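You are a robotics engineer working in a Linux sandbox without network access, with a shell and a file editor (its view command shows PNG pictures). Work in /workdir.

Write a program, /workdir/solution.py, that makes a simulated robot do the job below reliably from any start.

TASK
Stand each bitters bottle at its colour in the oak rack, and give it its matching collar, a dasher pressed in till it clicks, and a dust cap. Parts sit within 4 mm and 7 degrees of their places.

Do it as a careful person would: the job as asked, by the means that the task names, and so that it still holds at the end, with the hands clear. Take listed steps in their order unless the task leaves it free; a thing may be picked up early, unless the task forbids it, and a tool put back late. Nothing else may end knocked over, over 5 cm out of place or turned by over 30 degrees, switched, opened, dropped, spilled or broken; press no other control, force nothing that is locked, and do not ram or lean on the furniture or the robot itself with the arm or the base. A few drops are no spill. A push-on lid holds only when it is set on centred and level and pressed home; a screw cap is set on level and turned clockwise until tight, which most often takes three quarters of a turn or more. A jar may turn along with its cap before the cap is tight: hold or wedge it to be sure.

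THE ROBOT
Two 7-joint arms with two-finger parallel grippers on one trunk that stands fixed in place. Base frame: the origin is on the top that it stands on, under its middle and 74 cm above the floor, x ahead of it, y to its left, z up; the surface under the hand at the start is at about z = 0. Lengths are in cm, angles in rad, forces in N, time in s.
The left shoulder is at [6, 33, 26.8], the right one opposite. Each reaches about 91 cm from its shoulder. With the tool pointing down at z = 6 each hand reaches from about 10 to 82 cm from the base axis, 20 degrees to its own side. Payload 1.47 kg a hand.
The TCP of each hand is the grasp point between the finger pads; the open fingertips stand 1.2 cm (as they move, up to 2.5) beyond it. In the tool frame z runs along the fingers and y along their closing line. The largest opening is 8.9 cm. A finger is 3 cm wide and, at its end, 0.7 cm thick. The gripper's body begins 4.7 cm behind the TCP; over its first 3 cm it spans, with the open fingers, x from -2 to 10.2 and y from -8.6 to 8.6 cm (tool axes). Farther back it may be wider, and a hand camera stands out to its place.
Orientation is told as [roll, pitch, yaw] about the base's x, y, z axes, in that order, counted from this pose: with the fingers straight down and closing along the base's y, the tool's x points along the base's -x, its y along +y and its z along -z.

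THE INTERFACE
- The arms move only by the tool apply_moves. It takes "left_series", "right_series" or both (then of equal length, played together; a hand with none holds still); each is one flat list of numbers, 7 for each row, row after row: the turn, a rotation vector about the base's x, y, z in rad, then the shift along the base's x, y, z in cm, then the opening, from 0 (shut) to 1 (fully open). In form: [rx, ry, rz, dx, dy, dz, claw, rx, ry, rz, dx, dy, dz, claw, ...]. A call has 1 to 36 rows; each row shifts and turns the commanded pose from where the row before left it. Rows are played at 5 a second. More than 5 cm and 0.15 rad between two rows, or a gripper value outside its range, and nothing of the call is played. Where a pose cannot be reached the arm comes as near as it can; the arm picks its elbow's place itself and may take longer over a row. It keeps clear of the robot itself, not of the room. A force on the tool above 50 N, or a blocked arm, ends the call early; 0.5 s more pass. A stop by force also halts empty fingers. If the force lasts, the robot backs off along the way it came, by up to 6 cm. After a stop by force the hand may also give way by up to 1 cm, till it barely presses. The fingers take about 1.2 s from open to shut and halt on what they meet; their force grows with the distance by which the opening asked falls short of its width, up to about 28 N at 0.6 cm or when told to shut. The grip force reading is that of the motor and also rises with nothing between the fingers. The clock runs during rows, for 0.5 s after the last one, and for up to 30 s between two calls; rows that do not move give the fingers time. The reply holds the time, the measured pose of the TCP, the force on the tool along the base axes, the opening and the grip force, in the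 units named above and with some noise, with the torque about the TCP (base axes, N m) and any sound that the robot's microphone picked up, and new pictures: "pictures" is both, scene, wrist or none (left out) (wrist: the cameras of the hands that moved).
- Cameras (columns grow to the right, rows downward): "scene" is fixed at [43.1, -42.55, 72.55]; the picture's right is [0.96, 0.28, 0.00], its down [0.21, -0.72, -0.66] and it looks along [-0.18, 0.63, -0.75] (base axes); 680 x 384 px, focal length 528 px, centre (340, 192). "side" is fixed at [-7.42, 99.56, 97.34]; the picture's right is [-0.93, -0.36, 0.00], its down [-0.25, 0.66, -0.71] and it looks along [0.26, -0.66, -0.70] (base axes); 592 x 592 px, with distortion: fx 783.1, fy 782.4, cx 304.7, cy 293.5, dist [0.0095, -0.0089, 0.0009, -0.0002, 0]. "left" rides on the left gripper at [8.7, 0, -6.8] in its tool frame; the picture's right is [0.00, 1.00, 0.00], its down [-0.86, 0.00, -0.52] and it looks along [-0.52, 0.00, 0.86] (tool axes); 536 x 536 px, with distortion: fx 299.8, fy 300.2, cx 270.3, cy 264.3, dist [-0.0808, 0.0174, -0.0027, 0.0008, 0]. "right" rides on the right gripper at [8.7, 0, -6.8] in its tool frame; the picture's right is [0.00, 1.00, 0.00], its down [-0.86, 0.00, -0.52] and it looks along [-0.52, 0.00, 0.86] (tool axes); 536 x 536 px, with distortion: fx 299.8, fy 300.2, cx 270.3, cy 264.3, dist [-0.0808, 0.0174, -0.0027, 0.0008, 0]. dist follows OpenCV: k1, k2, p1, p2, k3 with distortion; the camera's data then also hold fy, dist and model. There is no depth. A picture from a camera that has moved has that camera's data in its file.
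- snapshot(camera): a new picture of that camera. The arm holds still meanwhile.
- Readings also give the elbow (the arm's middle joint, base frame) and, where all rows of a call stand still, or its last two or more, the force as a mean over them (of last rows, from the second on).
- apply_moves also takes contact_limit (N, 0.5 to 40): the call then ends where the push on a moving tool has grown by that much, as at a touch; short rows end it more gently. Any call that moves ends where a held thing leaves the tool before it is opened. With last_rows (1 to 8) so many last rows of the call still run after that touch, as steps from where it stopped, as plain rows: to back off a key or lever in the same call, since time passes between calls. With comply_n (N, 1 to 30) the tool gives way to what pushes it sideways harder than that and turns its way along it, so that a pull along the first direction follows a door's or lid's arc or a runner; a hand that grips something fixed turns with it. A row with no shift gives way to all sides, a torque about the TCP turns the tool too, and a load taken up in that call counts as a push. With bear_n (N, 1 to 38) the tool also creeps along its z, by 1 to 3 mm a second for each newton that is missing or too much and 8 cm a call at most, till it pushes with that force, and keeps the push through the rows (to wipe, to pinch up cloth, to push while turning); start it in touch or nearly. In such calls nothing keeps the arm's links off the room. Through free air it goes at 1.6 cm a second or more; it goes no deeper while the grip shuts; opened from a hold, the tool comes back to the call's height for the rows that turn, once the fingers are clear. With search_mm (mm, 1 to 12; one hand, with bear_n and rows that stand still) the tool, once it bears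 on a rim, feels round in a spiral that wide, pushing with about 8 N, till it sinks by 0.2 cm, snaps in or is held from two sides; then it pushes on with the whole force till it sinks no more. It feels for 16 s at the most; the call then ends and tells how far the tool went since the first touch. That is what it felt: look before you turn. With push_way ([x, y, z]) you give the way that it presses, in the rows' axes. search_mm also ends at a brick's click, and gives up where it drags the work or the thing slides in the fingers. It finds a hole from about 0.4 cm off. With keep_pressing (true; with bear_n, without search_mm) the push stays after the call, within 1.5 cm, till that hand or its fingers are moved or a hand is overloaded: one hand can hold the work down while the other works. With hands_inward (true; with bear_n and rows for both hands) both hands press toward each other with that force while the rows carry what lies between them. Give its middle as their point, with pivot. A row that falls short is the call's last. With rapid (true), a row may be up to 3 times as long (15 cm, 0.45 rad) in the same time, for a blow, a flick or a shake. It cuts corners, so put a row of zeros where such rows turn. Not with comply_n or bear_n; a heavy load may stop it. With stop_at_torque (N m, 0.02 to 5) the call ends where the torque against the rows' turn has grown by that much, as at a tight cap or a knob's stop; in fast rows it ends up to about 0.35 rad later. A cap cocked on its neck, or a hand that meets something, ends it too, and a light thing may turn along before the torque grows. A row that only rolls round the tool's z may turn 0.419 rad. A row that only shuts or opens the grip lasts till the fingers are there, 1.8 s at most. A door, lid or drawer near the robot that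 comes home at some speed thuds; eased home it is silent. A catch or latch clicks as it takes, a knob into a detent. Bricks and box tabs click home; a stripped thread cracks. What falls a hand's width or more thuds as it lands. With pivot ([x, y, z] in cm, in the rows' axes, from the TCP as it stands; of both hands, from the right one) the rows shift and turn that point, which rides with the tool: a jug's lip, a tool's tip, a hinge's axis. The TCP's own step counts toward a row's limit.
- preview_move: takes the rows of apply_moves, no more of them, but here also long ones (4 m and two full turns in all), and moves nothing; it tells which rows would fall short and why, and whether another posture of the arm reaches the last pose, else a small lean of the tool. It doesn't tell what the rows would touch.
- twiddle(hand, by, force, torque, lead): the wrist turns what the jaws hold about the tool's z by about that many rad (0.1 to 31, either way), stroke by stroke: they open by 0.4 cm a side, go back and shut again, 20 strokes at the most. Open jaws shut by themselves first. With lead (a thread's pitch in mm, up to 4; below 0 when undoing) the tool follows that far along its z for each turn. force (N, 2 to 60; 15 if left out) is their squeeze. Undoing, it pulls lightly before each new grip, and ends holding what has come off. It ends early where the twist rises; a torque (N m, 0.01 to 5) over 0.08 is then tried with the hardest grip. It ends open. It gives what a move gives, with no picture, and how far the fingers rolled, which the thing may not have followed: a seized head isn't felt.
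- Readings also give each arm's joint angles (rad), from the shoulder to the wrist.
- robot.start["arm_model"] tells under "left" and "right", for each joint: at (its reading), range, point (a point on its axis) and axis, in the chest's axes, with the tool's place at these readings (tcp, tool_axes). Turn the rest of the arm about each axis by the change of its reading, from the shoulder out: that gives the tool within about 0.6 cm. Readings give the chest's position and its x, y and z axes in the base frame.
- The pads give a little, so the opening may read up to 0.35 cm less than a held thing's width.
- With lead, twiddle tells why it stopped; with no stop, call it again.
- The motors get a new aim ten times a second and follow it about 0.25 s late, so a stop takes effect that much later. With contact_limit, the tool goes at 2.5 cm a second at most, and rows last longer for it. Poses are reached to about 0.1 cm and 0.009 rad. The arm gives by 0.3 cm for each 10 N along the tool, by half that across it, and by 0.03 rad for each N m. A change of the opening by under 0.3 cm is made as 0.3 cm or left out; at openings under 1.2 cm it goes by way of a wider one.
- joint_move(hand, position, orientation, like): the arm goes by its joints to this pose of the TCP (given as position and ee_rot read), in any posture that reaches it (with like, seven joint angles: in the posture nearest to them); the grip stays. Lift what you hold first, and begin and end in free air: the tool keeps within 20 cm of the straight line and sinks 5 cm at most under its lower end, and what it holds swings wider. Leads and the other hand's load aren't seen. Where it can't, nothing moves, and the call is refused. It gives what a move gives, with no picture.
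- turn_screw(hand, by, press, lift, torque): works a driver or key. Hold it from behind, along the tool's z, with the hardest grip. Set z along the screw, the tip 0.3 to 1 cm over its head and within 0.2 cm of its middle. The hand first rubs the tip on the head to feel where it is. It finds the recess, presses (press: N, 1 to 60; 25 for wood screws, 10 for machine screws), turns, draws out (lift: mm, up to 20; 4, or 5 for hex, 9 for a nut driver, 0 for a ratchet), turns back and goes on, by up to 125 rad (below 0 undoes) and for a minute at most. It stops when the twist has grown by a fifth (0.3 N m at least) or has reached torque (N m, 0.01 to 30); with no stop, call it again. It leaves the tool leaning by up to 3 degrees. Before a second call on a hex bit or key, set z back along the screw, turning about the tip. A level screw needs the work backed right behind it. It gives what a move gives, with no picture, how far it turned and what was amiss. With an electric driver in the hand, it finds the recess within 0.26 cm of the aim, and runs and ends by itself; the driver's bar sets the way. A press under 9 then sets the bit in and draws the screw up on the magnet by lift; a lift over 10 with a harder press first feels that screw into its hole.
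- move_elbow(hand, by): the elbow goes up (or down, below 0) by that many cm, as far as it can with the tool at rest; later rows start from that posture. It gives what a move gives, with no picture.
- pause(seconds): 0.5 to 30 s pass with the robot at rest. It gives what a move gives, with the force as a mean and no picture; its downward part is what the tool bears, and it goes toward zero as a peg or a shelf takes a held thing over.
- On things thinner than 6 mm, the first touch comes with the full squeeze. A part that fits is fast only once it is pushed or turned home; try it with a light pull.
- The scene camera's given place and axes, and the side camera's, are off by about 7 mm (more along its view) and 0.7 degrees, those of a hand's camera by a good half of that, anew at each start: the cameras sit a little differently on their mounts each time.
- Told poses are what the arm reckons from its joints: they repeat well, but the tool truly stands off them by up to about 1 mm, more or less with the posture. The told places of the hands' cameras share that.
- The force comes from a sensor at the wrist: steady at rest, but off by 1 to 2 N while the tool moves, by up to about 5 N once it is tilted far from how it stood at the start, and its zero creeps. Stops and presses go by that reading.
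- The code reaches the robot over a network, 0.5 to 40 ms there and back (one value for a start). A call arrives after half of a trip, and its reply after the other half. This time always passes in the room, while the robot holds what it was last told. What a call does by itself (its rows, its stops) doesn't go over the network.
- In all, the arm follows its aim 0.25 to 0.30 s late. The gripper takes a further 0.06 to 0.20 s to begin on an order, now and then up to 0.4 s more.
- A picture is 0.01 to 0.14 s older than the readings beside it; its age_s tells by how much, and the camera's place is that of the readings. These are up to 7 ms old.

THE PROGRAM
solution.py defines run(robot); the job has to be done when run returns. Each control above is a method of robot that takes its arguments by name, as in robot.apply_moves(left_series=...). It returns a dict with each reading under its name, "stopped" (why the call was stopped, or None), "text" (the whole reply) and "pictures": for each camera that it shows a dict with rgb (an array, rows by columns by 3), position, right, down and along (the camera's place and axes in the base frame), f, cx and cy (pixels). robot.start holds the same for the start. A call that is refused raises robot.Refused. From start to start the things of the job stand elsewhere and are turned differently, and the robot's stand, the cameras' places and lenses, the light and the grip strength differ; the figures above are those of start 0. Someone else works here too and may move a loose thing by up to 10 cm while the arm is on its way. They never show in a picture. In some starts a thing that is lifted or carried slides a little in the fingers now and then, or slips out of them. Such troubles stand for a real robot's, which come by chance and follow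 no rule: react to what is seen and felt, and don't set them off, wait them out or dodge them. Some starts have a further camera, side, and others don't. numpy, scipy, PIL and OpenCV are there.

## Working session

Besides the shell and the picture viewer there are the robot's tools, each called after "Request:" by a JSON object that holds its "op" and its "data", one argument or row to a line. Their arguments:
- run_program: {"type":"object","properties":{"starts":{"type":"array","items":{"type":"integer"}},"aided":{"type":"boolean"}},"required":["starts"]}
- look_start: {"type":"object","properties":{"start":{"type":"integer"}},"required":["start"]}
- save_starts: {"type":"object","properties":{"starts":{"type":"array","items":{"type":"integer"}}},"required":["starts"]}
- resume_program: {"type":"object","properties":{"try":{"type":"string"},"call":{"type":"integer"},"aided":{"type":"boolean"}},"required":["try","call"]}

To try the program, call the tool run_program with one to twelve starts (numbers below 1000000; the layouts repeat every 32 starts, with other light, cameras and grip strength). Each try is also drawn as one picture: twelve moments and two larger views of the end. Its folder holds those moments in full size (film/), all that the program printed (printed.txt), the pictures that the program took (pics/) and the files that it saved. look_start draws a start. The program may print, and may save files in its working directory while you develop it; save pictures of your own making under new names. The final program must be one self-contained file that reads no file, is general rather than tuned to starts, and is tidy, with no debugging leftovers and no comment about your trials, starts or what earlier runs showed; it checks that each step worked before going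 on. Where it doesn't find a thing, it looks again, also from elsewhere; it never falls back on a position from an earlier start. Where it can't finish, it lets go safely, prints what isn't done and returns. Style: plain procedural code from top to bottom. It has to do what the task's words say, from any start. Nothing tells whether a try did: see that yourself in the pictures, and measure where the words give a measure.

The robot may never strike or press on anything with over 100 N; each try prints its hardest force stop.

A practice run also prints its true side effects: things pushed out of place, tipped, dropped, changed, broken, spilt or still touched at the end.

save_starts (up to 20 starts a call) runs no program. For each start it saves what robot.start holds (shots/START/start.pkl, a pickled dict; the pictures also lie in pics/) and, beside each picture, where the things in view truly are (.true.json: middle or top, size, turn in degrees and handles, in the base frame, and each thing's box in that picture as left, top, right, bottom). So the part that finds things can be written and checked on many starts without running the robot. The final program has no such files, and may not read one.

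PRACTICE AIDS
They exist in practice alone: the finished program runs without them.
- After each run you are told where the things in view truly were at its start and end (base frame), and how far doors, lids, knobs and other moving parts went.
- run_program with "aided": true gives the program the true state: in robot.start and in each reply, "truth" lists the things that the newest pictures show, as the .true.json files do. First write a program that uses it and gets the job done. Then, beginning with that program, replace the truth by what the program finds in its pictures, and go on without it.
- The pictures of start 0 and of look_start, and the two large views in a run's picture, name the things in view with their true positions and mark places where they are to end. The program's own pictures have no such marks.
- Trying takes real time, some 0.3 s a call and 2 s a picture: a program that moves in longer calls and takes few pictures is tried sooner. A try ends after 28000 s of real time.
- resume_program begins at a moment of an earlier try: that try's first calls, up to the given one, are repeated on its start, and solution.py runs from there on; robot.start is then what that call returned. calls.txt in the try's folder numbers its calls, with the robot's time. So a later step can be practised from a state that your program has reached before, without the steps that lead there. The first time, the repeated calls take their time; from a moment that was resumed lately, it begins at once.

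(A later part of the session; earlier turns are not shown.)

```bash
cd /workdir; cat dev/src/45_find.py dev/src/50_plan.py
```

```text
# ---------------------------------------------------------------- finding things on the table


def overhead(views, name, z, hiding=()):
    """A map of the level z, by x and y: the median of what the views show there."""
    points = grid(MAP_X, MAP_Y, [z]).reshape(len(MAP_X), len(MAP_Y), 3)
    layers, count = [], 0
    for view in views:
        at = pixels(view, points)
        seen = sample(view.clear, at)[..., None] > 0.9
        for block in hiding:
            eye, top = view.camera[:3, 3], BLOCKS[block.kind][2] - 0.05
            if z < top:
                seen &= gap_to(block, points + (eye - points) * (top - z) / (eye[2] - z))[..., None] > 0
        values = sample(view.rgb if name == 'rgb' else layer(view, name), at)
        layers.append(np.where(seen, values.reshape(*seen.shape[:2], -1), np.float32(99)))
        count = count + seen
    ranked = np.sort(layers, axis=0)
    low, high = (np.take_along_axis(ranked, rank[None], 0)[0] for rank in (np.maximum(count - 1, 0) // 2, count // 2))
    return np.where(count > 0, (low + high) / 2, np.float32(0)).squeeze()


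def find_block(kind, views):
    """The rack or the board, by its edges and the colour of its top, at any turn."""
    size, edges = BLOCKS[kind], SHAPES[kind].edges
    picture = overhead(views, 'rgb', size[2])
    layers = np.dstack([cv2.GaussianBlur(grain(picture, 0.012), (0, 0), 0.7),
                        toned(picture, 'oak' if kind == 'rack' else 'pale')])
    rim = int(size[0] * 0.6 / CELL)
    layers = cv2.copyMakeBorder(layers, rim, rim, rim, rim, cv2.BORDER_CONSTANT)
    top, best = grid(np.arange(-0.46, 0.47, 0.02), np.arange(-0.4, 0.41, 0.05), [1]) * size, (-1,)
    for bearing in np.arange(0, 2 * np.pi if kind == 'rack' else np.pi, 0.03):
        axes, pattern = yawed(bearing), np.zeros((2 * rim + 1, 2 * rim + 1, 3), np.float32)
        rows, columns = np.round((edges[:, :3] @ axes.T)[:, :2] / CELL + rim).astype(int).T
        pattern[rows, columns, :2] = doubled((edges[:, 3:] @ axes.T)[:, 1::-1]) / len(edges)
        rows, columns = np.round((top @ axes.T)[:, :2] / CELL + rim).astype(int).T
        pattern[rows, columns, 2] = 0.5 / len(top)
        _, score, _, (column, row) = cv2.minMaxLoc(cv2.matchTemplate(layers, pattern, cv2.TM_CCORR))
        best = max(best, (score, MAP_X[row], MAP_Y[column], bearing))
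    return refine(thing_at(kind, 'oak', pose_of([best[1], best[2], 0], yawed(best[3]))), views, FLAT)


def rack_colours(views):
    """The number of the rack's hole for each colour, read from the labels."""
    patch = grid(np.arange(-1.8, 1.9, 0.3), [-0.6, 0, 0.6], [0])
    labels = carried(job.blocks['rack'].pose, RACK_LABELS[:, None] + patch)
    votes = [sum((sample(layer(view, colour), pixels(view, labels)) * sample(view.clear, pixels(view, labels))).mean(1)
                 for view in views) for colour in COLOURS]
    return dict(zip(COLOURS, linear_sum_assignment(votes, maximize=True)[1]))


def peaks(views, name, heights, blur, known, count):
    """The spots where the views agree most on a colour or on being busy, away from known things."""
    maps = np.array([cv2.GaussianBlur(level, (0, 0), blur / CELL) - cv2.GaussianBlur(level, (0, 0), (2 + blur) / CELL)
                     for level in (overhead(views, name, z, job.blocks.values()) for z in heights)])
    points = np.moveaxis(grid(MAP_X, MAP_Y, heights).reshape(len(MAP_X), len(MAP_Y), -1, 3), 2, 0)
    maps[norm((points - BASES['left'])[..., :2], axis=-1) < 6.5] = 0
    for thing in known:
        maps[gap_to(thing, points) < 0.3] = 0
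    spots = []
    while len(spots) < count and maps.max() > 0.08:
        spots.append(points[np.unravel_index(np.argmax(maps), maps.shape)])
        maps[norm((points - spots[-1])[..., :2], axis=-1) < 2.6 * blur + 0.4] = 0
    return spots


def overlaps(thing, others):
    core = carried(thing.pose, 0.7 * SHAPES[thing.kind].edges[:, :3] + 0.3 * SHAPES[thing.kind].middle)
    return any((gap_to(other, core) < 0).mean() > 0.2 or norm(middle(other) - middle(thing)) < 1.2 for other in others)


def find_loose(kind, tone, count, views, known):
    """Up to count things of one kind and colour that are not among the known ones."""
    name, heights, blur, reach, least = SEARCHES[kind]
    found = []
    for spot in peaks(views, name or tone, heights, blur, known, count + 7):
        if not any(gap_to(other, spot) < 0 for other in found if other.score > SURE):
            found.append(settle(kind, tone, spot, views, reach, known + found))
        kept = []
        for thing in sorted(found, key=lambda thing: -thing.score):
            if thing.score > least and not overlaps(thing, known + kept):
                kept.append(thing)
        found = kept[:count]
        if len(found) == count and found[-1].score > SURE:
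            break
    return found


def find_standing_dashers(views):
    found = []
    for hole in carried(job.blocks['board'].pose, BOARD_HOLES):
        near = showing(views, hole + UP, 5)
        dasher = thing_at('dasher', 'cork', pose_of(hole, np.eye(3)), [job.blocks['board']])
        found.append(sharpen(slide(dasher, near, 0.4), near))
    return [dasher for dasher in found if dasher.score > 0.33]


# ---------------------------------------------------------------- planning ways and holds


def skin(opening, boxes=slice(None)):
    """Points on the gripper; a fourth number tells how much room each needs besides."""
    points = []
    for number, (low, high) in list(enumerate(gripper_boxes(opening)))[boxes]:
        step, room = (0.5, 0) if number < 4 else (1.0, 0.2) if number < 10 else (1.5, 0.6)
        box = grid(*[np.linspace(a, b, int(np.ceil((b - a) / step)) + 1) for a, b in zip(low, high)])
        box = box[((box == low) | (box == high)).any(1)]
        points.append(np.c_[box, np.full(len(box), room)])
    return np.vstack(points)


def laden(opening, part, grip):
    """Points on the gripper and on the part that it holds."""
    rings = np.vstack([circle(r, z * UP, 10)[:, :3] for r, z in SHAPES[part.kind].corners])
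    return np.vstack([skin(opening), np.c_[carried(grip, rings), np.zeros(len(rings))]])


def everything(but=None):
    things = [*job.blocks.values(), *job.loose, *(part for stack in job.stacks.values() for part in stack)]
    return [thing for thing in things if thing is not but]


def room_at(poses, body, things):
    """For each pose of the tool, the least gap between points of the gripper and the room."""
    poses = np.array(poses)
    points = body[:, :3] @ poses[:, :3, :3].transpose(0, 2, 1) + poses[:, None, :3, 3]
    x, y, z = np.moveaxis(points, -1, 0)
    sheet = (job.sheet + 0.575 * z - x) * 0.867
    gaps = np.min([z, sheet] + [np.hypot(x - px, y - py) - radius for px, py, radius in COLUMNS], axis=0)
    for thing in things:
        (cx, cy, cz), reach = middle(thing), SHAPES[thing.kind].radius + FAR
        near = (abs(x - cx) < reach) & (abs(y - cy) < reach) & (z < cz + min(reach, 8.5))
        if near.any():
            gaps[near] = np.minimum(gaps[near], gap_to(thing, points[near]))
    return np.minimum((gaps - body[:, 3]).min(1), FAR)


def strain(hand, pose):
    """How awkward a pose is for an arm: zero when easy, infinite when plainly out of reach."""
    bearing, _, _, lean_x, lean_y, spin = round_base(hand, pose)
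    along = pose[:3, 2]
    outward = unit(heading(bearing) - (heading(bearing) @ along) * along)
    span = norm(pose[:3, 3] - 24.7 * along - 7.6 * outward - BASES[hand] - 26.8 * UP)
    if not 13.5 < span < 63.5 or abs(spin - np.pi) > np.pi - 0.35:
        return np.inf
    return (0.25 * max(0, 17 - span) + 0.15 * max(0, span - 58) + 0.6 * max(0, abs(spin - np.pi) - 2)
            + 0.5 * abs(lean_x) + 0.8 * np.hypot(lean_x, lean_y))


def route(hand, start, end, body, things):
    """Ways from one pose to another that pass clear of the things: up, across and down. None if there are none."""
    def raised(pose, height):
        return shifted(pose, max(0, height - pose[2, 3]) * UP)

    bearing, _, _, _, _, spin = (round_base(hand, start) + round_base(hand, end)) / 2
    aside = pose_of(BASES[hand] + 33 * heading(bearing) + 27 * UP, yawed(bearing - spin) @ DOWNWARD)
    lowest = 5.2 - min((body[:, :3] @ pose[2, :3]).min() for pose in (start, end))
    for height, stops in [(height, []) for height in np.arange(lowest, 34, 2.5)] + [(22, [aside]), (28, [aside])]:
        corners = [raised(start, height), *stops, raised(end, height)]
        across = [arc(hand, a, b) for a, b in zip(corners, corners[1:])]
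        poses = [way(t) for way in across for t in np.linspace(0, 1, int(1.5 * length(way)) + 3)]
        gaps = room_at(poses, body, things)
        if gaps.min() > 1.5 or (height > 20 and gaps.min() > min(gaps[0], gaps[-1], 1.0) - 0.1):
            return [line(start, corners[0]), *across, line(corners[-1], end)]
    return None


def backed(pose, distance):
    return shifted(pose, -distance * pose[:3, 2])


def tool_axes(closing, along):
    return np.array([np.cross(closing, along), closing, along]).T


def stances(part):
    """The ways for the jaws to stand round a part: the tool's axes, the width, and the line that the pads touch."""
    axis, found = part.pose[:3, 2], []
    level = job.blocks['board'].pose[:3, 0] if upright(part) else unit(np.cross(axis, UP))
    for size, low, high in GRIPS[part.kind]:
        for roll, slant in grid(np.arange(24) * np.pi / 12, np.arange(-12, 12) * np.pi / 12):
            closing = turn(roll * axis) @ level
            found.append((tool_axes(closing, turn(slant * closing) @ -axis), size, np.linspace(low, high, 12)))
    if part.kind in ('collar', 'cap') and not upright(part):
        centre = SHAPES[part.kind].middle[2]
        for side, slant in grid([-1, 1], np.arange(-4, 5) * np.pi / 12):
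            along = turn(slant * axis) @ np.cross(axis, level)
            found.append((tool_axes(side * axis, along * np.sign(-along[2])), 2 * centre, np.full(12, centre)))
    return [(axes, size, touch) for axes, size, touch in found if axes[2, 2] < -0.45 and abs(axes[2, 1]) < 0.55]


def holds(hand, part):
    """The holds on a part that leave the fingers room, best first. A grip is the part's pose in the tool's axes."""
    others = [thing for thing in everything(but=part) if norm(middle(thing) - middle(part)) < SHAPES[thing.kind].radius + 9]
    offsets, found = grid([0, -0.4, 0.4, -0.75, 0.75, -1.1, 1.1], [0.05, 0.22, 0.4, 0.7, 1.0]), []
    pads = lru_cache(None)(lambda opening: skin(opening, slice(4)))
    for axes, size, touch in stances(part):
        centre, axis = carried(part.pose, touch.mean() * UP), part.pose[:3, 2] @ axes
        places = centre - offsets[:, :1] * axes[:, 0] + (offsets[:, 1:] - fingertip(size)) * axes[:, 2]
        tools = np.array([pose_of(place, axes) for place in places])
        awkward = strain(hand, tools[0])
        x, z = ((touch - touch.mean()) * axis[k] + sign * offsets[:, [column]] for k, sign, column in ((0, 1, 0), (2, -1, 1)))
        cover = ((abs(x) < 1.42) & (z < 0)).mean(1) * np.ptp(touch) if np.ptp(touch) else offsets[:, 1] + 0.2
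        costs = awkward + 0.4 * abs(offsets[:, 0]) + 1.2 * np.maximum(0, 1.3 - cover) + 0.3 * np.arccos(-axis[2].clip(-1, 1))
        fit = (cover > 0.5) & np.isfinite(costs)
        if fit.any():
            tools, costs = tools[fit], costs[fit] + (size > 3)
            shut = gap_to(part, pads(size + 0.5)[:, :3] @ axes.T + tools[:, None, :3, 3]).min(1) > 0.1
            for spare, dearer in ((1.4, 0), (0.6, 0.5)):
                gaps = np.minimum(room_at(tools, pads(size + spare), others), room_at(tools, pads(size), others))
                found += [Record(cost=cost + dearer + 2.5 * max(0, 0.3 - gap), tool=tool, grip=inv(tool) @ part.pose,
                                 size=size, opening=size + spare, stance=axes.tobytes())
                          for tool, cost, gap, good in zip(tools, costs, gaps, shut) if good and gap > 0.1]
    return sorted(found, key=lambda hold: hold.cost)


def seat_poses(seat):
    """The poses in which a part may go onto its seat, each with a cost."""
    return [(0, pose_of(seat, yawed(spin))) for spin in np.arange(24) * np.pi / 12]


def resting_poses(part):
    """The poses in which a part may be put down on a free spot of the table, each with a cost."""
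    spots = grid(np.arange(20, 39, 2), np.arange(-10, 30, 2), [1])
    rings = spots[:, None] + np.vstack([circle(radius, 0, 16)[:, :3] for radius in (2.5, 5, 7.5)])
    crowding = sum((gap_to(thing, rings) < 1) @ np.repeat([9, 3, 1], 16) for thing in everything(but=part))
    spot = spots[np.argmin(crowding + 0.3 * norm(spots - [31, 10, 0], axis=1))]
    poses = []
    for cost, rise in enumerate(LAY_DOWN[part.kind]):
        for bearing, roll in grid(np.arange(1 if rise > 1.5 else 8) * np.pi / 4, np.arange(24) * np.pi / 12):
            axes = axes_along(heading(bearing, rise)) @ yawed(roll)
            x, y, _ = spot - axes @ SHAPES[part.kind].middle
            poses.append((0.5 * cost, pose_of([x, y, depth_of(part.kind, rise)], axes)))
    return poses


def endings(hand, part, hold, goals):
    """The poses of the tool that bring a held part to a goal and leave the gripper room, best first."""
    tools = [(cost, pose @ inv(hold.grip)) for cost, pose in goals]
    spin = round_base(hand, hold.tool)[5]
    tools = [(cost + strain(hand, tool) + 0.1 * abs(round_base(hand, tool)[5] - spin), tool)
             for cost, tool in tools if tool[2, 2] < -0.2 and abs(tool[2, 1]) < 0.3]
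    tools = sorted([entry for entry in tools if entry[0] < np.inf], key=lambda entry: entry[0])[:24]
    if not tools:
        return []
    poses, others = [shifted(tool, SLACK[part.kind] * UP) for _, tool in tools], everything(but=part)
    gaps = np.minimum(room_at(poses, skin(hold.size), others), room_at(poses, skin(hold.opening), others))
    return [tools[k][1] for k in np.argsort([cost for cost, _ in tools] + np.maximum(0, 0.6 - gaps)) if gaps[k] > 0.05]


def plan_move(hand, part, goals, lift):
    """A hold on a part and the ways to take it to a goal, arriving so high above it. None if there is none."""
    tries, others = {}, everything(but=part)
    found = holds(hand, part) + (holds(hand, flipped(part)) if part.kind == 'collar' and not upright(part) else [])
    asked = 0
    for hold in sorted(found, key=lambda hold: hold.cost):
        tries[hold.stance] = tries.get(hold.stance, 0) + 1
        if tries[hold.stance] > 12 or asked > 40:
            continue
        above = backed(hold.tool, HOVER)
        ends = endings(hand, part, hold, goals)
        if not ends or room_at([hold.tool, backed(hold.tool, 1), backed(hold.tool, 2.5), above], skin(hold.opening), others).min() < 0.1:
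            continue
        tries[hold.stance], asked = 99, asked + 1
        there = route(hand, job.aim[hand], above, skin(hold.opening), everything())
        if not there or not in_reach(hand, there + [line(above, hold.tool)]):
            continue
        for end in ends[:4]:
            back = route(hand, shifted(hold.tool, 2 * UP), shifted(end, lift * UP), laden(hold.size, part, hold.grip), others)
            if back and in_reach(hand, there + [line(above, hold.tool), line(hold.tool, back[0](1))] + back[1:-1] + [line(back[-1](0), end)]):
                hold.there, hold.end = there, end
                return hold
    return None
```

```bash
cd /workdir; cat dev/src/60_look.py dev/src/70_job.py
```

```text
# ---------------------------------------------------------------- looking


def go_to(hand, pose, speed=1.0):
    """Takes a hand, with what it holds, to a pose over the things. Tells whether it came there."""
    load = job.load
    body = laden(load.size, load.part, load.grip) if load else skin(width(hand))
    ways = route(hand, job.aim[hand], pose, body, everything())
    return bool(ways) and follow(hand, ways, speed)


def lift_elbow(hand):
    if abs(job.reply[hand + '_joint angles'][2]) > 0.5:
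        try:
            job.reply = job.robot.move_elbow(hand=hand, by=15)
        except job.robot.Refused:
            pass


def look_from(hand, stations):
    views = [photograph(hand) for place in stations if go_to(hand, station(*place))]
    lift_elbow(hand)
    return views


def look_round(hand, spot, distance, count, but=None, along=np.zeros(3)):
    """Pictures of a spot from several sides, with the fingertips about so far from it."""
    others, options, views, sides = everything(but), [], [], []
    for pitch, yaw in grid([-0.45, -0.2, 0.1, 0.4], np.arange(16) * np.pi / 8):
        tool = backed(station(*spot, pitch, yaw), distance + 1.5)
        ray = carried(tool, CAMERA_PLACE) - spot
        if all(gap_to(thing, spot + np.outer(np.arange(1, 12, 0.5), unit(ray))).min() > 0.2 for thing in others):
            options.append((strain(hand, tool) - 2 * abs(unit(ray) @ along), unit(ray), tool))
    body = skin(width(hand))
    options = [option for option in options if option[0] < np.inf and room_at([option[2]], body, everything())[0] > 1.5]
    for _ in range(15):
        if len(views) == count or not options:
            break
        options.sort(key=lambda option: option[0] + sum(4 * max(0, option[1] @ side - 0.2) for side in sides))
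        _, side, tool = options.pop(0)
        ways = route(hand, job.aim[hand], tool, body, everything())
        if ways and in_reach(hand, ways) and follow(hand, ways):
            views.append(photograph(hand))
            sides.append(side)
    return views


def shown(thing, views):
    """Whether the views show a thing about where it was; it is moved to where they show it."""
    views = showing(views, middle(thing), 6, [other for other in everything(but=thing) if other.kind != 'cap'])
    thing.beside = [other for other in everything(but=thing) if gap_to(other, middle(thing)) < 2]
    return sharpen(slide(thing, views, 0.4, 0.1), views).score > SEARCHES[thing.kind][4]


def forget(thing):
    job.loose = [other for other in job.loose if other is not thing]


def wanted():
    """How many loose things of each kind and colour are neither known nor fitted."""
    have = [(thing.kind, thing.tone) for thing in everything() + ([job.load.part] if job.load else [])]
    return {sort: count - have.count(sort) for sort, count in STOCK.items() if count > have.count(sort)}


def take_stock(views):
    """Finds the loose things that are not known."""
    for (kind, tone), count in wanted().items():
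        if kind == 'dasher':
            standing = [dasher for dasher in find_standing_dashers(views) if not overlaps(dasher, job.loose)]
            job.loose += standing[:count]
            count -= len(standing)
        if count > 0:
            job.loose += find_loose(kind, tone, count, views, everything())


def survey():
    """Looks over the whole table and brings all that is known about it up to date."""
    change_to('left')
    views = look_from('left', SURVEY['left'])
    if 'left' not in job.calibrated and calibrate('left', views):
        job.calibrated.add('left')
    before = job.blocks.get('rack')
    job.blocks = {kind: find_block(kind, views) for kind in BLOCKS}
    job.sheet, job.holes = job.blocks['rack'].pose[0, 3] + 5.5, rack_colours(views)
    for stack in job.stacks.values():
        for part in stack:
            moved = carried(job.blocks['rack'].pose @ inv(before.pose), part.pose[:3, 3])
            part.pose = pose_of([*moved[:2], part.pose[2, 3]], np.eye(3))
    job.loose = [thing for thing in job.loose if shown(thing, views)]
    take_stock(views)


def change_to(hand):
    """Gets the other hand out of this one's way."""
    other = 'right' if hand == 'left' else 'left'
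    if norm(job.aim[other][:3, 3] - PARKED[other][:3]) > 1:
        go_to(other, station(*PARKED[other]))


def examine(hand, part):
    """Looks closely at a part that doesn't stand upright, to tell just how it lies. Tells whether it is there."""
    views = look_round(hand, middle(part), 5, 3, part, part.pose[:3, 2] * (part.kind == 'cap'))
    if views:
        closer = settle(part.kind, part.tone, middle(part), views, 0.6, everything(but=part))
        part.pose, part.score, part.views = closer.pose, closer.score, views
    return part.score > SEARCHES[part.kind][4]


# ---------------------------------------------------------------- handling the parts


def aim_finely(hand, pose):
    """Goes to a pose and takes out what the arm is off by."""
    arrived = glide(hand, pose, 0.4)
    for _ in range(2):
        off = pose[:3, 3] - told_pose(hand)[:3, 3]
        if arrived and norm(off) > 0.04:
            arrived = play(hand, [shifted(job.aim[hand], 0.8 * off)])
    return arrived


def feel_down(hand, way, speed):
    """Moves until the hand touches something. Tells whether it did."""
    return not glide(hand, shifted(job.aim[hand], way), speed / 22, contact_limit=4)


def holding(hand):
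    return abs(width(hand) - job.load.size) < 0.35


def pick(hand, part, hold):
    """Takes a part as planned, after a last look at it. Tells whether it is in the hand."""
    set_jaws(hand, hold.opening)
    if not follow(hand, hold.there):
        return False
    before = part.pose
    if not shown(part, [photograph(hand)] + ([] if upright(part) else part.views)):
        forget(part)
        return False
    tool = part.pose @ inv(before) @ hold.tool
    if aim_finely(hand, backed(tool, HOVER - 1.2)) and not feel_down(hand, (HOVER - 1.2) * tool[:3, 2], 2.0):
        set_jaws(hand, 0)
        grip = inv(told_pose(hand)) @ tool @ hold.grip
        grip = pose_of(grip[:3, 3] * [1, 0, 1] + hold.grip[:3, 3] * [0, 1, 0], hold.grip[:3, :3])
        job.load = Record(part=part, size=hold.size, grip=grip)
    forget(part)
    if job.load and holding(hand) and glide(hand, shifted(job.aim[hand], 2 * UP), 0.3) and holding(hand):
        return True
    let_go(hand, hold.opening)
    return False


def let_go(hand, opening):
    job.load = None
    set_jaws(hand, opening)
    glide(hand, backed(job.aim[hand], HOVER + 1))


def check_grip(hand, view):
    """Measures how the part sits between the pads, where it may have slid or turned."""
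    load = job.load
    held = thing_at(load.part.kind, load.part.tone, view.tool @ load.grip)
    refine(held, [view], (0.1, 0.02, 0.3, 0.005, 0.05, 0.005), view.tool[:3, :3])
    trace('grip', held=held, view=view, was=view.tool @ load.grip)
    return held


def seat_of(kind, colour):
    """Where the origin of a part belongs."""
    stack = job.stacks[colour]
    x, y, _ = stack[0].pose[:3, 3] if stack else carried(job.blocks['rack'].pose, RACK_HOLES[job.holes[colour]])
    return np.array([x, y, SEATS[kind]])


def check_seat(colour, view, held):
    """Looks at what a part is to go on, and follows small shifts of it. Tells whether it is there."""
    stack, rack = job.stacks[colour], job.blocks['rack']
    target = rack if not stack else stack[-1] if stack[-1].kind == 'dasher' else stack[0]
    target.beside, before = [held] + [thing for thing in [rack] + stack if thing is not target], target.pose
    refine(target, [view], (0.15, 0.15, 0.01, 1e-4, 1e-4, 1e-4 if stack else 0.005))
    trace('seat', target=target, view=view, was=before)
    for part in stack:
        part.pose = pose_of([*target.pose[:2, 3], part.pose[2, 3]], np.eye(3))
    return target.score > 0.3


def tool_for(hand, place):
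    """The pose of the tool, near its present one, in which the held part stands upright at a place."""
    axes = (job.aim[hand] @ job.load.grip)[:3, :3]
    return pose_of(place, turn(swing(axes[:, 2], UP)) @ axes) @ inv(job.load.grip)


def insert(hand, colour):
    """Lowers the held part onto its seat, trying a little to the side when it meets a rim."""
    kind, job.clicked = job.load.part.kind, False
    for number, aside in enumerate(PROBES):
        if number % 4 == 0:
            glide(hand, tool_for(hand, seat_of(kind, colour) + (ENTRIES[kind] + HOVER) * UP))
            view = photograph(hand)
            if not holding(hand) or not check_seat(colour, view, check_grip(hand, view)):
                return False
        seat = seat_of(kind, colour)
        aim_finely(hand, tool_for(hand, seat + aside + (ENTRIES[kind] + 0.5) * UP))
        feel_down(hand, -(ENTRIES[kind] + 1.1) * UP, 0.9)
        height = (told_pose(hand) @ job.load.grip)[2, 3] - seat[2]
        trace('probe', kind=kind, number=number, height=height)
        if not holding(hand):
            return False
        if height < 0.45 * ENTRIES[kind]:
            return True
        glide(hand, shifted(job.aim[hand], (ENTRIES[kind] + 0.5 - height) * UP), 0.3)
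    return False


def press_home(hand, top):
    """Presses a dasher in with the fingertips on its flange, whose top is about there. Tells whether it clicked."""
    tool = job.aim[hand]
    axes = turn(swing(tool[:3, 2], -UP)) @ tool[:3, :3]
    over = pose_of(top + (fingertip(1.2) + 0.6) * UP, axes)
    if not go_to(hand, shifted(over, 3 * UP)):
        return False
    set_jaws(hand, 1.25)
    aim_finely(hand, over)
    free = np.array(job.reply[hand + '_force'])
    feel_down(hand, -1.5 * UP, 0.9)
    for _ in range(16):
        force = np.array(job.reply[hand + '_force']) - free
        if job.clicked or force[2] > 40:
            break
        play(hand, [shifted(job.aim[hand], [0.02 * force[0], 0.02 * force[1], -0.22])])
    trace('press', force=force, clicked=job.clicked, at=told_pose(hand)[:3, 3] - top)
    glide(hand, shifted(over, HOVER * UP), 0.3)
    return job.clicked


def sits(kind, colour, views):
    """The part as the views show it on its seat; None if they don't."""
    seat = seat_of(kind, colour)
    part = thing_at(kind, PART_TONES.get(kind, colour), pose_of(seat, np.eye(3)), [job.blocks['rack']] + job.stacks[colour])
    refine(part, views, (0.15, 0.15, 0.03 if kind == 'bottle' else 0.2, 0.01, 0.01, 1e-4))
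    trace('sits', target=part, view=views[0], was=pose_of(seat, np.eye(3)))
    good = part.score > 0.3 and norm(part.pose[:3, 3] - seat) < 0.4
    part.pose = pose_of([*part.pose[:2, 3], seat[2]] if kind == 'bottle' else seat, np.eye(3))
    return part if good else None


def put_down(hand, tool):
    """Puts the held part on the table, with the tool in this pose."""
    load = job.load
    if go_to(hand, shifted(tool, 2 * UP), 0.6) and holding(hand):
        feel_down(hand, -2.4 * UP, 0.9)
    place = carried(told_pose(hand) @ load.grip, SHAPES[load.part.kind].middle)
    let_go(hand, load.size + 1.6)
    return place


def look_for(spot):
    """Searches round a spot for the things that are missing."""
    change_to('left')
    views = look_round('left', np.array([spot[0], spot[1], 2.0]), 17, 4)
    if len(views) > 1:
        job.loose = [thing for thing in job.loose if len(showing(views, middle(thing), 2, everything(but=thing))) < 2 or shown(thing, views)]
        take_stock(views)


def bring_nearer(part):
    """Moves a part to where it is easy to take, with whichever hand can. Tells whether one could."""
    for hand in BASES:
        change_to(hand)
        if hand == 'right':
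            views = look_from(hand, SURVEY[hand][:1 if hand in job.calibrated else None])
            if hand not in job.calibrated and calibrate(hand, views):
                job.calibrated.add(hand)
        hold = plan_move(hand, part, resting_poses(part), 2)
        if hold:
            look_for(put_down(hand, hold.end) if pick(hand, part, hold) else middle(part))
            return True
    change_to('left')
    return False


def fit(kind, colour):
    """Finds a part of this kind for one bottle and fits it. Tells whether it sits."""
    hand, tone, passed = 'left', PART_TONES.get(kind, colour), []
    for attempt in range(10):
        parts = [thing for thing in job.loose if (thing.kind, thing.tone) == (kind, tone)]
        if not parts:
            survey()
            continue
        part = min(parts, key=lambda part: (sum(part is other for other in passed), not upright(part), -part.score))
        passed.append(part)
        trace('try', kind=kind, colour=colour, attempt=attempt, part=part)
        if not upright(part) and not examine(hand, part):
            forget(part)
            look_for(middle(part))
            continue
        lift_elbow(hand)
        known = kind != 'cap' or upright(part) or right_way(part, part.views) > 0.3
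        if kind == 'cap' and not upright(part): trace('way', votes=float(right_way(part, part.views)))
        hold = known and plan_move(hand, part, seat_poses(seat_of(kind, colour)), ENTRIES[kind] + HOVER)
        trace('plan', hold=hold)
        if not hold:
            bring_nearer(part)
            continue
        if not pick(hand, part, hold):
            look_for(middle(part))
            continue
        seated = go_to(hand, shifted(hold.end, (ENTRIES[kind] + HOVER) * UP), 0.7) and insert(hand, colour)
        if not seated and holding(hand):
            put_down(hand, endings(hand, part, hold, resting_poses(part))[0])
            survey()
            continue
        let_go(hand, hold.opening)
        fitted = seated and sits(kind, colour, [photograph(hand)])
        if fitted:
            job.stacks[colour].append(fitted)
            return kind != 'dasher' or job.clicked or press_home(hand, fitted.pose[:3, 3] + 0.95 * UP)
        survey()
    return False


def run(robot):
    job.robot, job.reply, job.load, job.clicked = robot, robot.start, None, False
    job.aim, job.claw = {hand: told_pose(hand) for hand in BASES}, {hand: 1.0 for hand in BASES}
    job.white = {hand: np.float32([200, 200, 200]) for hand in BASES}
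    job.mount, job.calibrated = {hand: np.zeros(6) for hand in BASES}, set()
    job.blocks, job.loose, job.stacks, job.sheet = {}, [], {colour: [] for colour in COLOURS}, 52.0
    survey()
    for level, kind in enumerate(SEATS):
        for colour in reversed(COLOURS):
            if len(job.stacks[colour]) == level and not fit(kind, colour):
                print(f'Not done: the {kind} for {colour}.')
    go_to('left', station(*SURVEY['left'][-1]))
```

```bash
cd /workdir; cat dev/x_dev.py dev/build.py dev/ed.py dev/an.py dev/lib.py; ls runs/011_start8; python3 dev/an.py 011_start8 | tail -60; nproc; free -g
```

```text
import pickle, time, traceback, os
LOG=open('trace.txt','w'); RAW=[]; EV=[]; STATE=[]
def out(*a):
    print(f"[{job.reply['t']:.0f}|{NCALL[0]}]",*a,file=LOG); LOG.flush()
def fmt(v):
    if isinstance(v,np.ndarray): return str(np.round(v,2).tolist()).replace(' ','')
    if isinstance(v,float): return f'{v:.2f}'
    if isinstance(v,Record) and hasattr(v,'kind'): return f"{v.kind}/{v.tone}@{fmt(middle(v))}a{fmt(v.pose[:3,2]) if v.pose[2,2]<.999 else ''}s{v.score:.2f}"
    if isinstance(v,Record) and hasattr(v,'stance'): return f"cost{v.cost:.2f} z{fmt(v.tool[:3,2])} x{fmt(v.tool[:3,0])} grip{fmt(v.grip[:3,3])}{fmt(v.grip[:3,2])} w{v.size}/{v.opening:.1f} endz{fmt(v.end[:3,2])} x{fmt(v.end[:3,0])}"
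    return str(v)
def trace(tag,**k):
    view=k.pop('view',None); was=k.pop('was',None); t=k.get('held') or k.get('target')
    if was is not None:
        A=view.tool[:3,:3] if tag=='grip' else np.eye(3)
        k['d']=(middle(t)-carried(was,SHAPES[t.kind].middle))@A; k['r']=np.degrees(swing(was[:3,2],t.pose[:3,2])@A).round(0)
        EV.append((tag,view.n,t.kind,t.tone,t.pose.copy(),was.copy(),[(b.kind,b.tone,b.pose.copy()) for b in t.beside]))
    out(tag,*[f'{a}={fmt(b)}' for a,b in k.items()])
NCALL=[0]
class Spy:
    def __init__(s,r): s.r=r; s.start=r.start; s.Refused=r.Refused
    def __getattr__(s,n):
        def f(**k):
            r=getattr(s.r,n)(**k); NCALL[0]+=1
            if n=='preview_move':
                bad=[v for a,v in r.items() if 'fall short' in a]
                if bad: out('  preview',str(bad)[:150])
                return r
            extra=[l[:110] for l in r['text'].split('\n') if not l.startswith(('left_','right_','t:','chest','left joints','right joints')) and 'as much as was asked' not in l]
            if extra and n!='move_elbow': out('  !',n,extra,'w',r.get('left_grip_width'))
            if 'left_elbow' in r: STATE.append((NCALL[0],r['t'],*r['left_position'],*r['left_force'],r['left_grip_width'],*r['left_elbow'],*r['left_joint angles']))
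            return r
        return f
_view_of=view_of
def view_of(hand,picture,place,opening):
    v=_view_of(hand,picture,place,opening); v.n=len(RAW)
    RAW.append(dict(hand=hand,picture={**picture,'rgb':cv2.imencode('.png',picture['rgb'])[1]},place=place,opening=opening,call=NCALL[0],t=job.reply['t'],truth=job.reply.get('truth'))); return v
def wrap(name,post=None):
    g=globals(); f=g[name]
    def w(*a,**k):
        t=time.time(); n=len(RAW); r=f(*a,**k); out(name,f'views{n}-{len(RAW)} {time.time()-t:.0f}s',post(r,*a) if post else ''); return r
    g[name]=w
def world(): return [(t.kind,t.tone,t.pose.copy()) for t in everything()]
def _s(r,*a):
    EV.append(('world',len(RAW),world())); return 'wanted '+str(wanted())+' odd: '+' '.join(fmt(t) for t in job.loose if not t.pose[2,2]>.98)
wrap('survey',_s); wrap('look_for',_s); wrap('examine',lambda r,h,p:fmt(p)); wrap('bring_nearer',lambda r,p:r); wrap('pick',lambda r,h,p,hold:f'{r} {fmt(p)} w{width(h)}')
_run=run
def run(robot):
    t=time.time()
    try: _run(Spy(robot))
    except Exception: out('CRASH',traceback.format_exc()); print(traceback.format_exc()[-600:])
    out('end',round(time.time()-t),{c:len(s) for c,s in job.stacks.items()})
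    pickle.dump(dict(raw=RAW,ev=EV,mount=job.mount,state=np.array(STATE)),open('log.pkl','wb'))
#!/usr/bin/env python3
# build.py [main file]  -> solution.py
import sys,glob
src=''.join(open(f).read() for f in sorted(glob.glob('/workdir/dev/src/*.py')))
for f in sys.argv[1:]: src+='\n\n'+open(f).read()
open('/workdir/solution.py','w').write(src.rstrip()+'\n')
compile(src,'solution.py','exec')
print(len(src.splitlines()),'lines')
import glob
def sub(a,b):
    hits=[f for f in glob.glob('/workdir/dev/src/*.py') if a in open(f).read()]
    assert len(hits)==1 and open(hits[0]).read().count(a)==1,(hits,a)
    s=open(hits[0]).read(); open(hits[0],'w').write(s.replace(a,b))
def redef(name,text):
    """replace a whole top-level function"""
    import re
    for f in glob.glob('/workdir/dev/src/*.py'):
        s=open(f).read(); m=re.search(r'^def '+name+r'\(.*?\n\n\n',s,re.S|re.M)
        if m: open(f,'w').write(s[:m.start()]+(text.strip('\n')+'\n\n\n' if text else '')+s[m.end():]); return
    raise KeyError(name)
#!/usr/bin/env python3
import sys,pickle,re,glob,numpy as np
np.set_printoptions(precision=2,suppress=True,linewidth=200)
for pat in sys.argv[1:]:
  for run in sorted(glob.glob('/workdir/runs/'+pat)):
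    print('=====',run.split('/')[-1])
    L=open(run+'/trace.txt').read().split('\n'); last=''; prev=0; N=[]
    for l in L:
        b=l.split('] ',1)[-1]; tag=b.split(' ')[0]; show=True
        if tag=='try': last=l; show='attempt=0' not in l
        elif tag=='plan': show='None' in l or 'False' in l
        elif tag=='pick': show='True' not in l
        elif tag=='probe':
            show=False; n=int(re.search(r'number=(\d+)',l)[1]); h=float(re.search(r'height=(\S+)',l)[1])
            if n: N.append(round(h,2))
            if (h<0.5 and (n or abs(h)>0.25)) or n==15: show=True; l+=f' {N}'; N=[]
        elif tag in('grip','seat','sits'):
            d=np.array(eval(re.search(r' d=(\S+)',l)[1])); r=np.array(eval(re.search(r' r=(\S+)',l)[1])); s=float(re.search(r's(-?\d\.\d\d) d=',l)[1])
            show=abs(d).max()>0.19 or abs(r).max()>3 or s<0.33
        elif tag=='press': show='True' not in l; N2=re.search(r'force=(\S+)',l)[1]; prev=eval(N2)[2]
        elif 'heard: snap' in l or 'preview' in l: show=False
        if show: print(l[:200])
    try: D=pickle.load(open(run+'/log.pkl','rb'))
    except Exception: continue
    S=D['state']; print('click N',prev,'elbow zmin',S[:,11].min(),'j3max',abs(S[:,14]).max(),'Fmax',np.linalg.norm(S[:,5:8],axis=1).max().round(1),'views',len(D['raw']))
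    old=None
    for i,v in enumerate(D['raw']):
        if not v['truth']: continue
        T=v['truth']
        if old is not None:
            for t in T:
                c=np.array(t['centre']); m=[o for o in old if o['name']==t['name']]
                if m and len(m)==sum(x['name']==t['name'] for x in T):
                    o=min(m,key=lambda o:np.linalg.norm(c-o['centre'])); d=np.linalg.norm(c-o['centre'])
                    if d>0.25 and c[2]<5.6: print('   truth: view',i,'t',v['t'],t['name'],o['centre'],'->',t['centre'],'tilt',t['tilt'])
        old=T
import glob,pickle,json,time,sys,os
exec(''.join(open(f).read() for f in sorted(glob.glob('/workdir/dev/src/*.py'))))
np.set_printoptions(precision=3,suppress=True,linewidth=200)
def reset():
    job.white={h:np.float32([200,200,200]) for h in BASES}; job.mount={h:np.zeros(6) for h in BASES}
def old_views(run,hand='left'):
    st,log=pickle.load(open(f'/workdir/runs/{run}/log.pkl','rb'))
    return [view_of(hand,(e[2] if len(e)>2 else e[1])['pictures'][hand],e[1][hand+'_position'],e[1][hand+'_grip_width']) for e in log if e[0]==hand]
def truth_of(start):
    return json.load(open(f'/workdir/shots/{start%32}/pics/000_scene.true.json'))['things']
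def u8(rgb): return (rgb[...,::-1]*200).clip(0,255).astype(np.uint8)
def tile(ims,cols,out='/workdir/dev/a.png'):
    ims=[i if i.ndim==3 else cv2.cvtColor(i,cv2.COLOR_GRAY2BGR) for i in ims]
    h=max(i.shape[0] for i in ims);w=max(i.shape[1] for i in ims)
    M=np.zeros(((len(ims)+cols-1)//cols*h,cols*w,3),np.uint8)
    for i,im in enumerate(ims): M[i//cols*h:i//cols*h+im.shape[0],i%cols*w:i%cols*w+im.shape[1]]=im
    cv2.imwrite(out,M)
RUNS={0:'008_start0',3:'006_start3',28:'006_start28',35:'007_start35',40:'007_start40'}
def draw(view,things,scale=1,crop=None,size=300):
    if crop is not None:
        c=pixels(view,crop[0]); s=size/2/(crop[1]*300/norm(view.camera[:3,3]-crop[0])); o=size/2-s*c; sz=(size,size)
    else: s=scale; o=np.zeros(2); sz=(int(536*s),)*2
    im=cv2.warpAffine(u8(view.rgb),np.array([[s,0,o[0]],[0,s,o[1]]]),sz,flags=cv2.INTER_CUBIC)
    for t in things:
        for a in pixels(view,outline(t,view)[0])*s+o: cv2.circle(im,(int(round(a[0])),int(round(a[1]))),0 if crop is None else 1,(255,255,0),-1)
    return im
def vs_truth(t,T):
    c=middle(t); m=[x for x in T if t.kind in x['name'].split()[-1] and (t.tone not in COLOURS or t.tone in x['name'])]
    s=f'{t.kind:6s} {t.tone:6s} {c.round(2)} tilt {np.degrees(np.arccos(t.pose[2,2].clip(-1,1))):.0f} sc {t.score:.2f}'
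    if m:
        x=min(m,key=lambda x:norm(c-x['centre'])); e=c-x['centre']; s+=f" err {e.round(2)} T{x['tilt']}"+(' BAD' if norm(e)>.3 else '')
    return s
def sub(p,a,b):
    p='/workdir/dev/src/'+p; s=open(p).read(); assert s.count(a)==1,(p,s.count(a),a); open(p,'w').write(s.replace(a,b))
calls.txt
film
film.png
log.pkl
pics
printed.txt
solution.py
trace.txt
[1351|841]   ! apply_moves ['left hand out of reach, approached as far as the arm can: row 2 (row 2: joint 6, 7 at its end (1 is at the sho'] w 3.08
[1352|842]   ! apply_moves ['left hand out of reach, approached as far as the arm can: row 1 (row 1: joint 6, 7 at its end (1 is at the sho'] w 3.08
[1352|843]   ! apply_moves ['left hand out of reach, approached as far as the arm can: row 2 (row 2: joint 6, 7 at its end (1 is at the sho'] w 3.08
[1354|844] survey views129-134 22s wanted {('cap', 'black'): 1} odd: 
[1354|845]   ! apply_moves ['left hand out of reach, approached as far as the arm can: row 1 (row 1: joint 6, 7 at its end (1 is at the sho'] w 3.08
[1380|856]   ! apply_moves ['left hand out of reach, approached as far as the arm can: row 7 (row 7: joint 6, 7 at its end (1 is at the sho'] w 3.08
[1382|857]   ! apply_moves ['left hand out of reach, approached as far as the arm can: row 2 (row 2: joint 6, 7 at its end (1 is at the sho'] w 3.08
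[1383|858]   ! apply_moves ['left hand out of reach, approached as far as the arm can: row 1 (row 1: joint 6, 7 at its end (1 is at the sho'] w 3.08
[1384|859]   ! apply_moves ['left hand out of reach, approached as far as the arm can: row 2 (row 2: joint 6, 7 at its end (1 is at the sho'] w 3.08
[1386|860] survey views134-139 25s wanted {('cap', 'black'): 1} odd: 
[1386|861]   ! apply_moves ['left hand out of reach, approached as far as the arm can: row 1 (row 1: joint 6, 7 at its end (1 is at the sho'] w 3.08
[1410|872]   ! apply_moves ['left hand out of reach, approached as far as the arm can: row 7 (row 7: joint 6, 7 at its end (1 is at the sho'] w 3.08
[1412|873]   ! apply_moves ['left hand out of reach, approached as far as the arm can: row 2 (row 2: joint 6, 7 at its end (1 is at the sho'] w 3.08
[1413|874]   ! apply_moves ['left hand out of reach, approached as far as the arm can: row 1 (row 1: joint 6, 7 at its end (1 is at the sho'] w 3.08
[1414|875]   ! apply_moves ['left hand out of reach, approached as far as the arm can: row 2 (row 2: joint 6, 7 at its end (1 is at the sho'] w 3.08
[1416|876] survey views139-144 22s wanted {('cap', 'black'): 1} odd: 
[1416|877]   ! apply_moves ['left hand out of reach, approached as far as the arm can: row 1 (row 1: joint 6, 7 at its end (1 is at the sho'] w 3.08
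[1440|888]   ! apply_moves ['left hand out of reach, approached as far as the arm can: row 7 (row 7: joint 6, 7 at its end (1 is at the sho'] w 3.08
[1442|889]   ! apply_moves ['left hand out of reach, approached as far as the arm can: row 2 (row 2: joint 6, 7 at its end (1 is at the sho'] w 3.08
[1443|890]   ! apply_moves ['left hand out of reach, approached as far as the arm can: row 1 (row 1: joint 6, 7 at its end (1 is at the sho'] w 3.08
[1444|891]   ! apply_moves ['left hand out of reach, approached as far as the arm can: row 2 (row 2: joint 6, 7 at its end (1 is at the sho'] w 3.08
[1446|892] survey views144-149 21s wanted {('cap', 'black'): 1} odd: 
[1446|893]   ! apply_moves ['left hand out of reach, approached as far as the arm can: row 1 (row 1: joint 6, 7 at its end (1 is at the sho'] w 3.08
[1470|904]   ! apply_moves ['left hand out of reach, approached as far as the arm can: row 7 (row 7: joint 6, 7 at its end (1 is at the sho'] w 3.08
[1472|905]   ! apply_moves ['left hand out of reach, approached as far as the arm can: row 2 (row 2: joint 6, 7 at its end (1 is at the sho'] w 3.08
[1473|906]   ! apply_moves ['left hand out of reach, approached as far as the arm can: row 1 (row 1: joint 6, 7 at its end (1 is at the sho'] w 3.08
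[1473|907]   ! apply_moves ['left hand out of reach, approached as far as the arm can: row 2 (row 2: joint 6, 7 at its end (1 is at the sho'] w 3.08
[1475|908] survey views149-154 22s wanted {('cap', 'black'): 1} odd: 
[1475|909]   ! apply_moves ['left hand out of reach, approached as far as the arm can: row 1 (row 1: joint 6, 7 at its end (1 is at the sho'] w 3.08
[1500|920]   ! apply_moves ['left hand out of reach, approached as far as the arm can: row 7 (row 7: joint 6, 7 at its end (1 is at the sho'] w 3.08
[1502|921]   ! apply_moves ['left hand out of reach, approached as far as the arm can: row 2 (row 2: joint 6, 7 at its end (1 is at the sho'] w 3.08
[1503|922]   ! apply_moves ['left hand out of reach, approached as far as the arm can: row 1 (row 1: joint 6, 7 at its end (1 is at the sho'] w 3.08
[1503|923]   ! apply_moves ['left hand out of reach, approached as far as the arm can: row 2 (row 2: joint 6, 7 at its end (1 is at the sho'] w 3.08
[1505|924] survey views154-159 22s wanted {('cap', 'black'): 1} odd: 
[1505|925]   ! apply_moves ['left hand out of reach, approached as far as the arm can: row 1 (row 1: joint 6, 7 at its end (1 is at the sho'] w 3.08
[1530|936]   ! apply_moves ['left hand out of reach, approached as far as the arm can: row 7 (row 7: joint 6, 7 at its end (1 is at the sho'] w 3.08
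[1532|937]   ! apply_moves ['left hand out of reach, approached as far as the arm can: row 2 (row 2: joint 6, 7 at its end (1 is at the sho'] w 3.08
[1533|938]   ! apply_moves ['left hand out of reach, approached as far as the arm can: row 1 (row 1: joint 6, 7 at its end (1 is at the sho'] w 3.08
[1534|939]   ! apply_moves ['left hand out of reach, approached as far as the arm can: row 2 (row 2: joint 6, 7 at its end (1 is at the sho'] w 3.08
[1535|940] survey views159-164 23s wanted {('cap', 'black'): 1} odd: 
[1535|941]   ! apply_moves ['left hand out of reach, approached as far as the arm can: row 1 (row 1: joint 6, 7 at its end (1 is at the sho'] w 3.08
[1561|952]   ! apply_moves ['left hand out of reach, approached as far as the arm can: row 7 (row 7: joint 6, 7 at its end (1 is at the sho'] w 3.08
[1563|953]   ! apply_moves ['left hand out of reach, approached as far as the arm can: row 2 (row 2: joint 6, 7 at its end (1 is at the sho'] w 3.08
[1564|954]   ! apply_moves ['left hand out of reach, approached as far as the arm can: row 1 (row 1: joint 6, 7 at its end (1 is at the sho'] w 3.08
[1564|955]   ! apply_moves ['left hand out of reach, approached as far as the arm can: row 2 (row 2: joint 6, 7 at its end (1 is at the sho'] w 3.08
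[1566|956] survey views164-169 21s wanted {('cap', 'black'): 1} odd: 
[1566|957]   ! apply_moves ['left hand out of reach, approached as far as the arm can: row 1 (row 1: joint 6, 7 at its end (1 is at the sho'] w 3.08
[1590|968]   ! apply_moves ['left hand out of reach, approached as far as the arm can: row 7 (row 7: joint 6, 7 at its end (1 is at the sho'] w 3.08
[1592|969]   ! apply_moves ['left hand out of reach, approached as far as the arm can: row 2 (row 2: joint 6, 7 at its end (1 is at the sho'] w 3.08
[1593|970]   ! apply_moves ['left hand out of reach, approached as far as the arm can: row 1 (row 1: joint 6, 7 at its end (1 is at the sho'] w 3.08
[1594|971]   ! apply_moves ['left hand out of reach, approached as far as the arm can: row 2 (row 2: joint 6, 7 at its end (1 is at the sho'] w 3.08
[1596|972] survey views169-174 21s wanted {('cap', 'black'): 1} odd: 
[1596|973]   ! apply_moves ['left hand out of reach, approached as far as the arm can: row 2 (row 2: joint 6, 7 at its end (1 is at the sho'] w 3.08
[1601|973] end 1204 {'red': 3, 'orange': 4, 'yellow': 4, 'green': 4, 'purple': 4}

click N 24.9 elbow zmin 16.2 j3max 2.923 Fmax 26.0 views 174
   truth: view 40 t 420.2 red collar [35.3, 36.7, 2.5] -> [34.1, 39.5, 2.5] tilt 0
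   truth: view 73 t 830.9 black dust cap [19.8, 30.1, 1.1] -> [29.7, 14.7, 0.8] tilt 90
   truth: view 90 t 1008.1 black dust cap [29.7, 14.7, 0.8] -> [29.9, 14.0, 0.8] tilt 90
   truth: view 114 t 1220.2 black dust cap [30.0, 13.9, 0.8] -> [29.7, 14.0, 0.8] tilt 90
2
               total        used        free      shared  buff/cache   available
Mem:               3           0           3           0           0           3
Swap:              0           0           0
```

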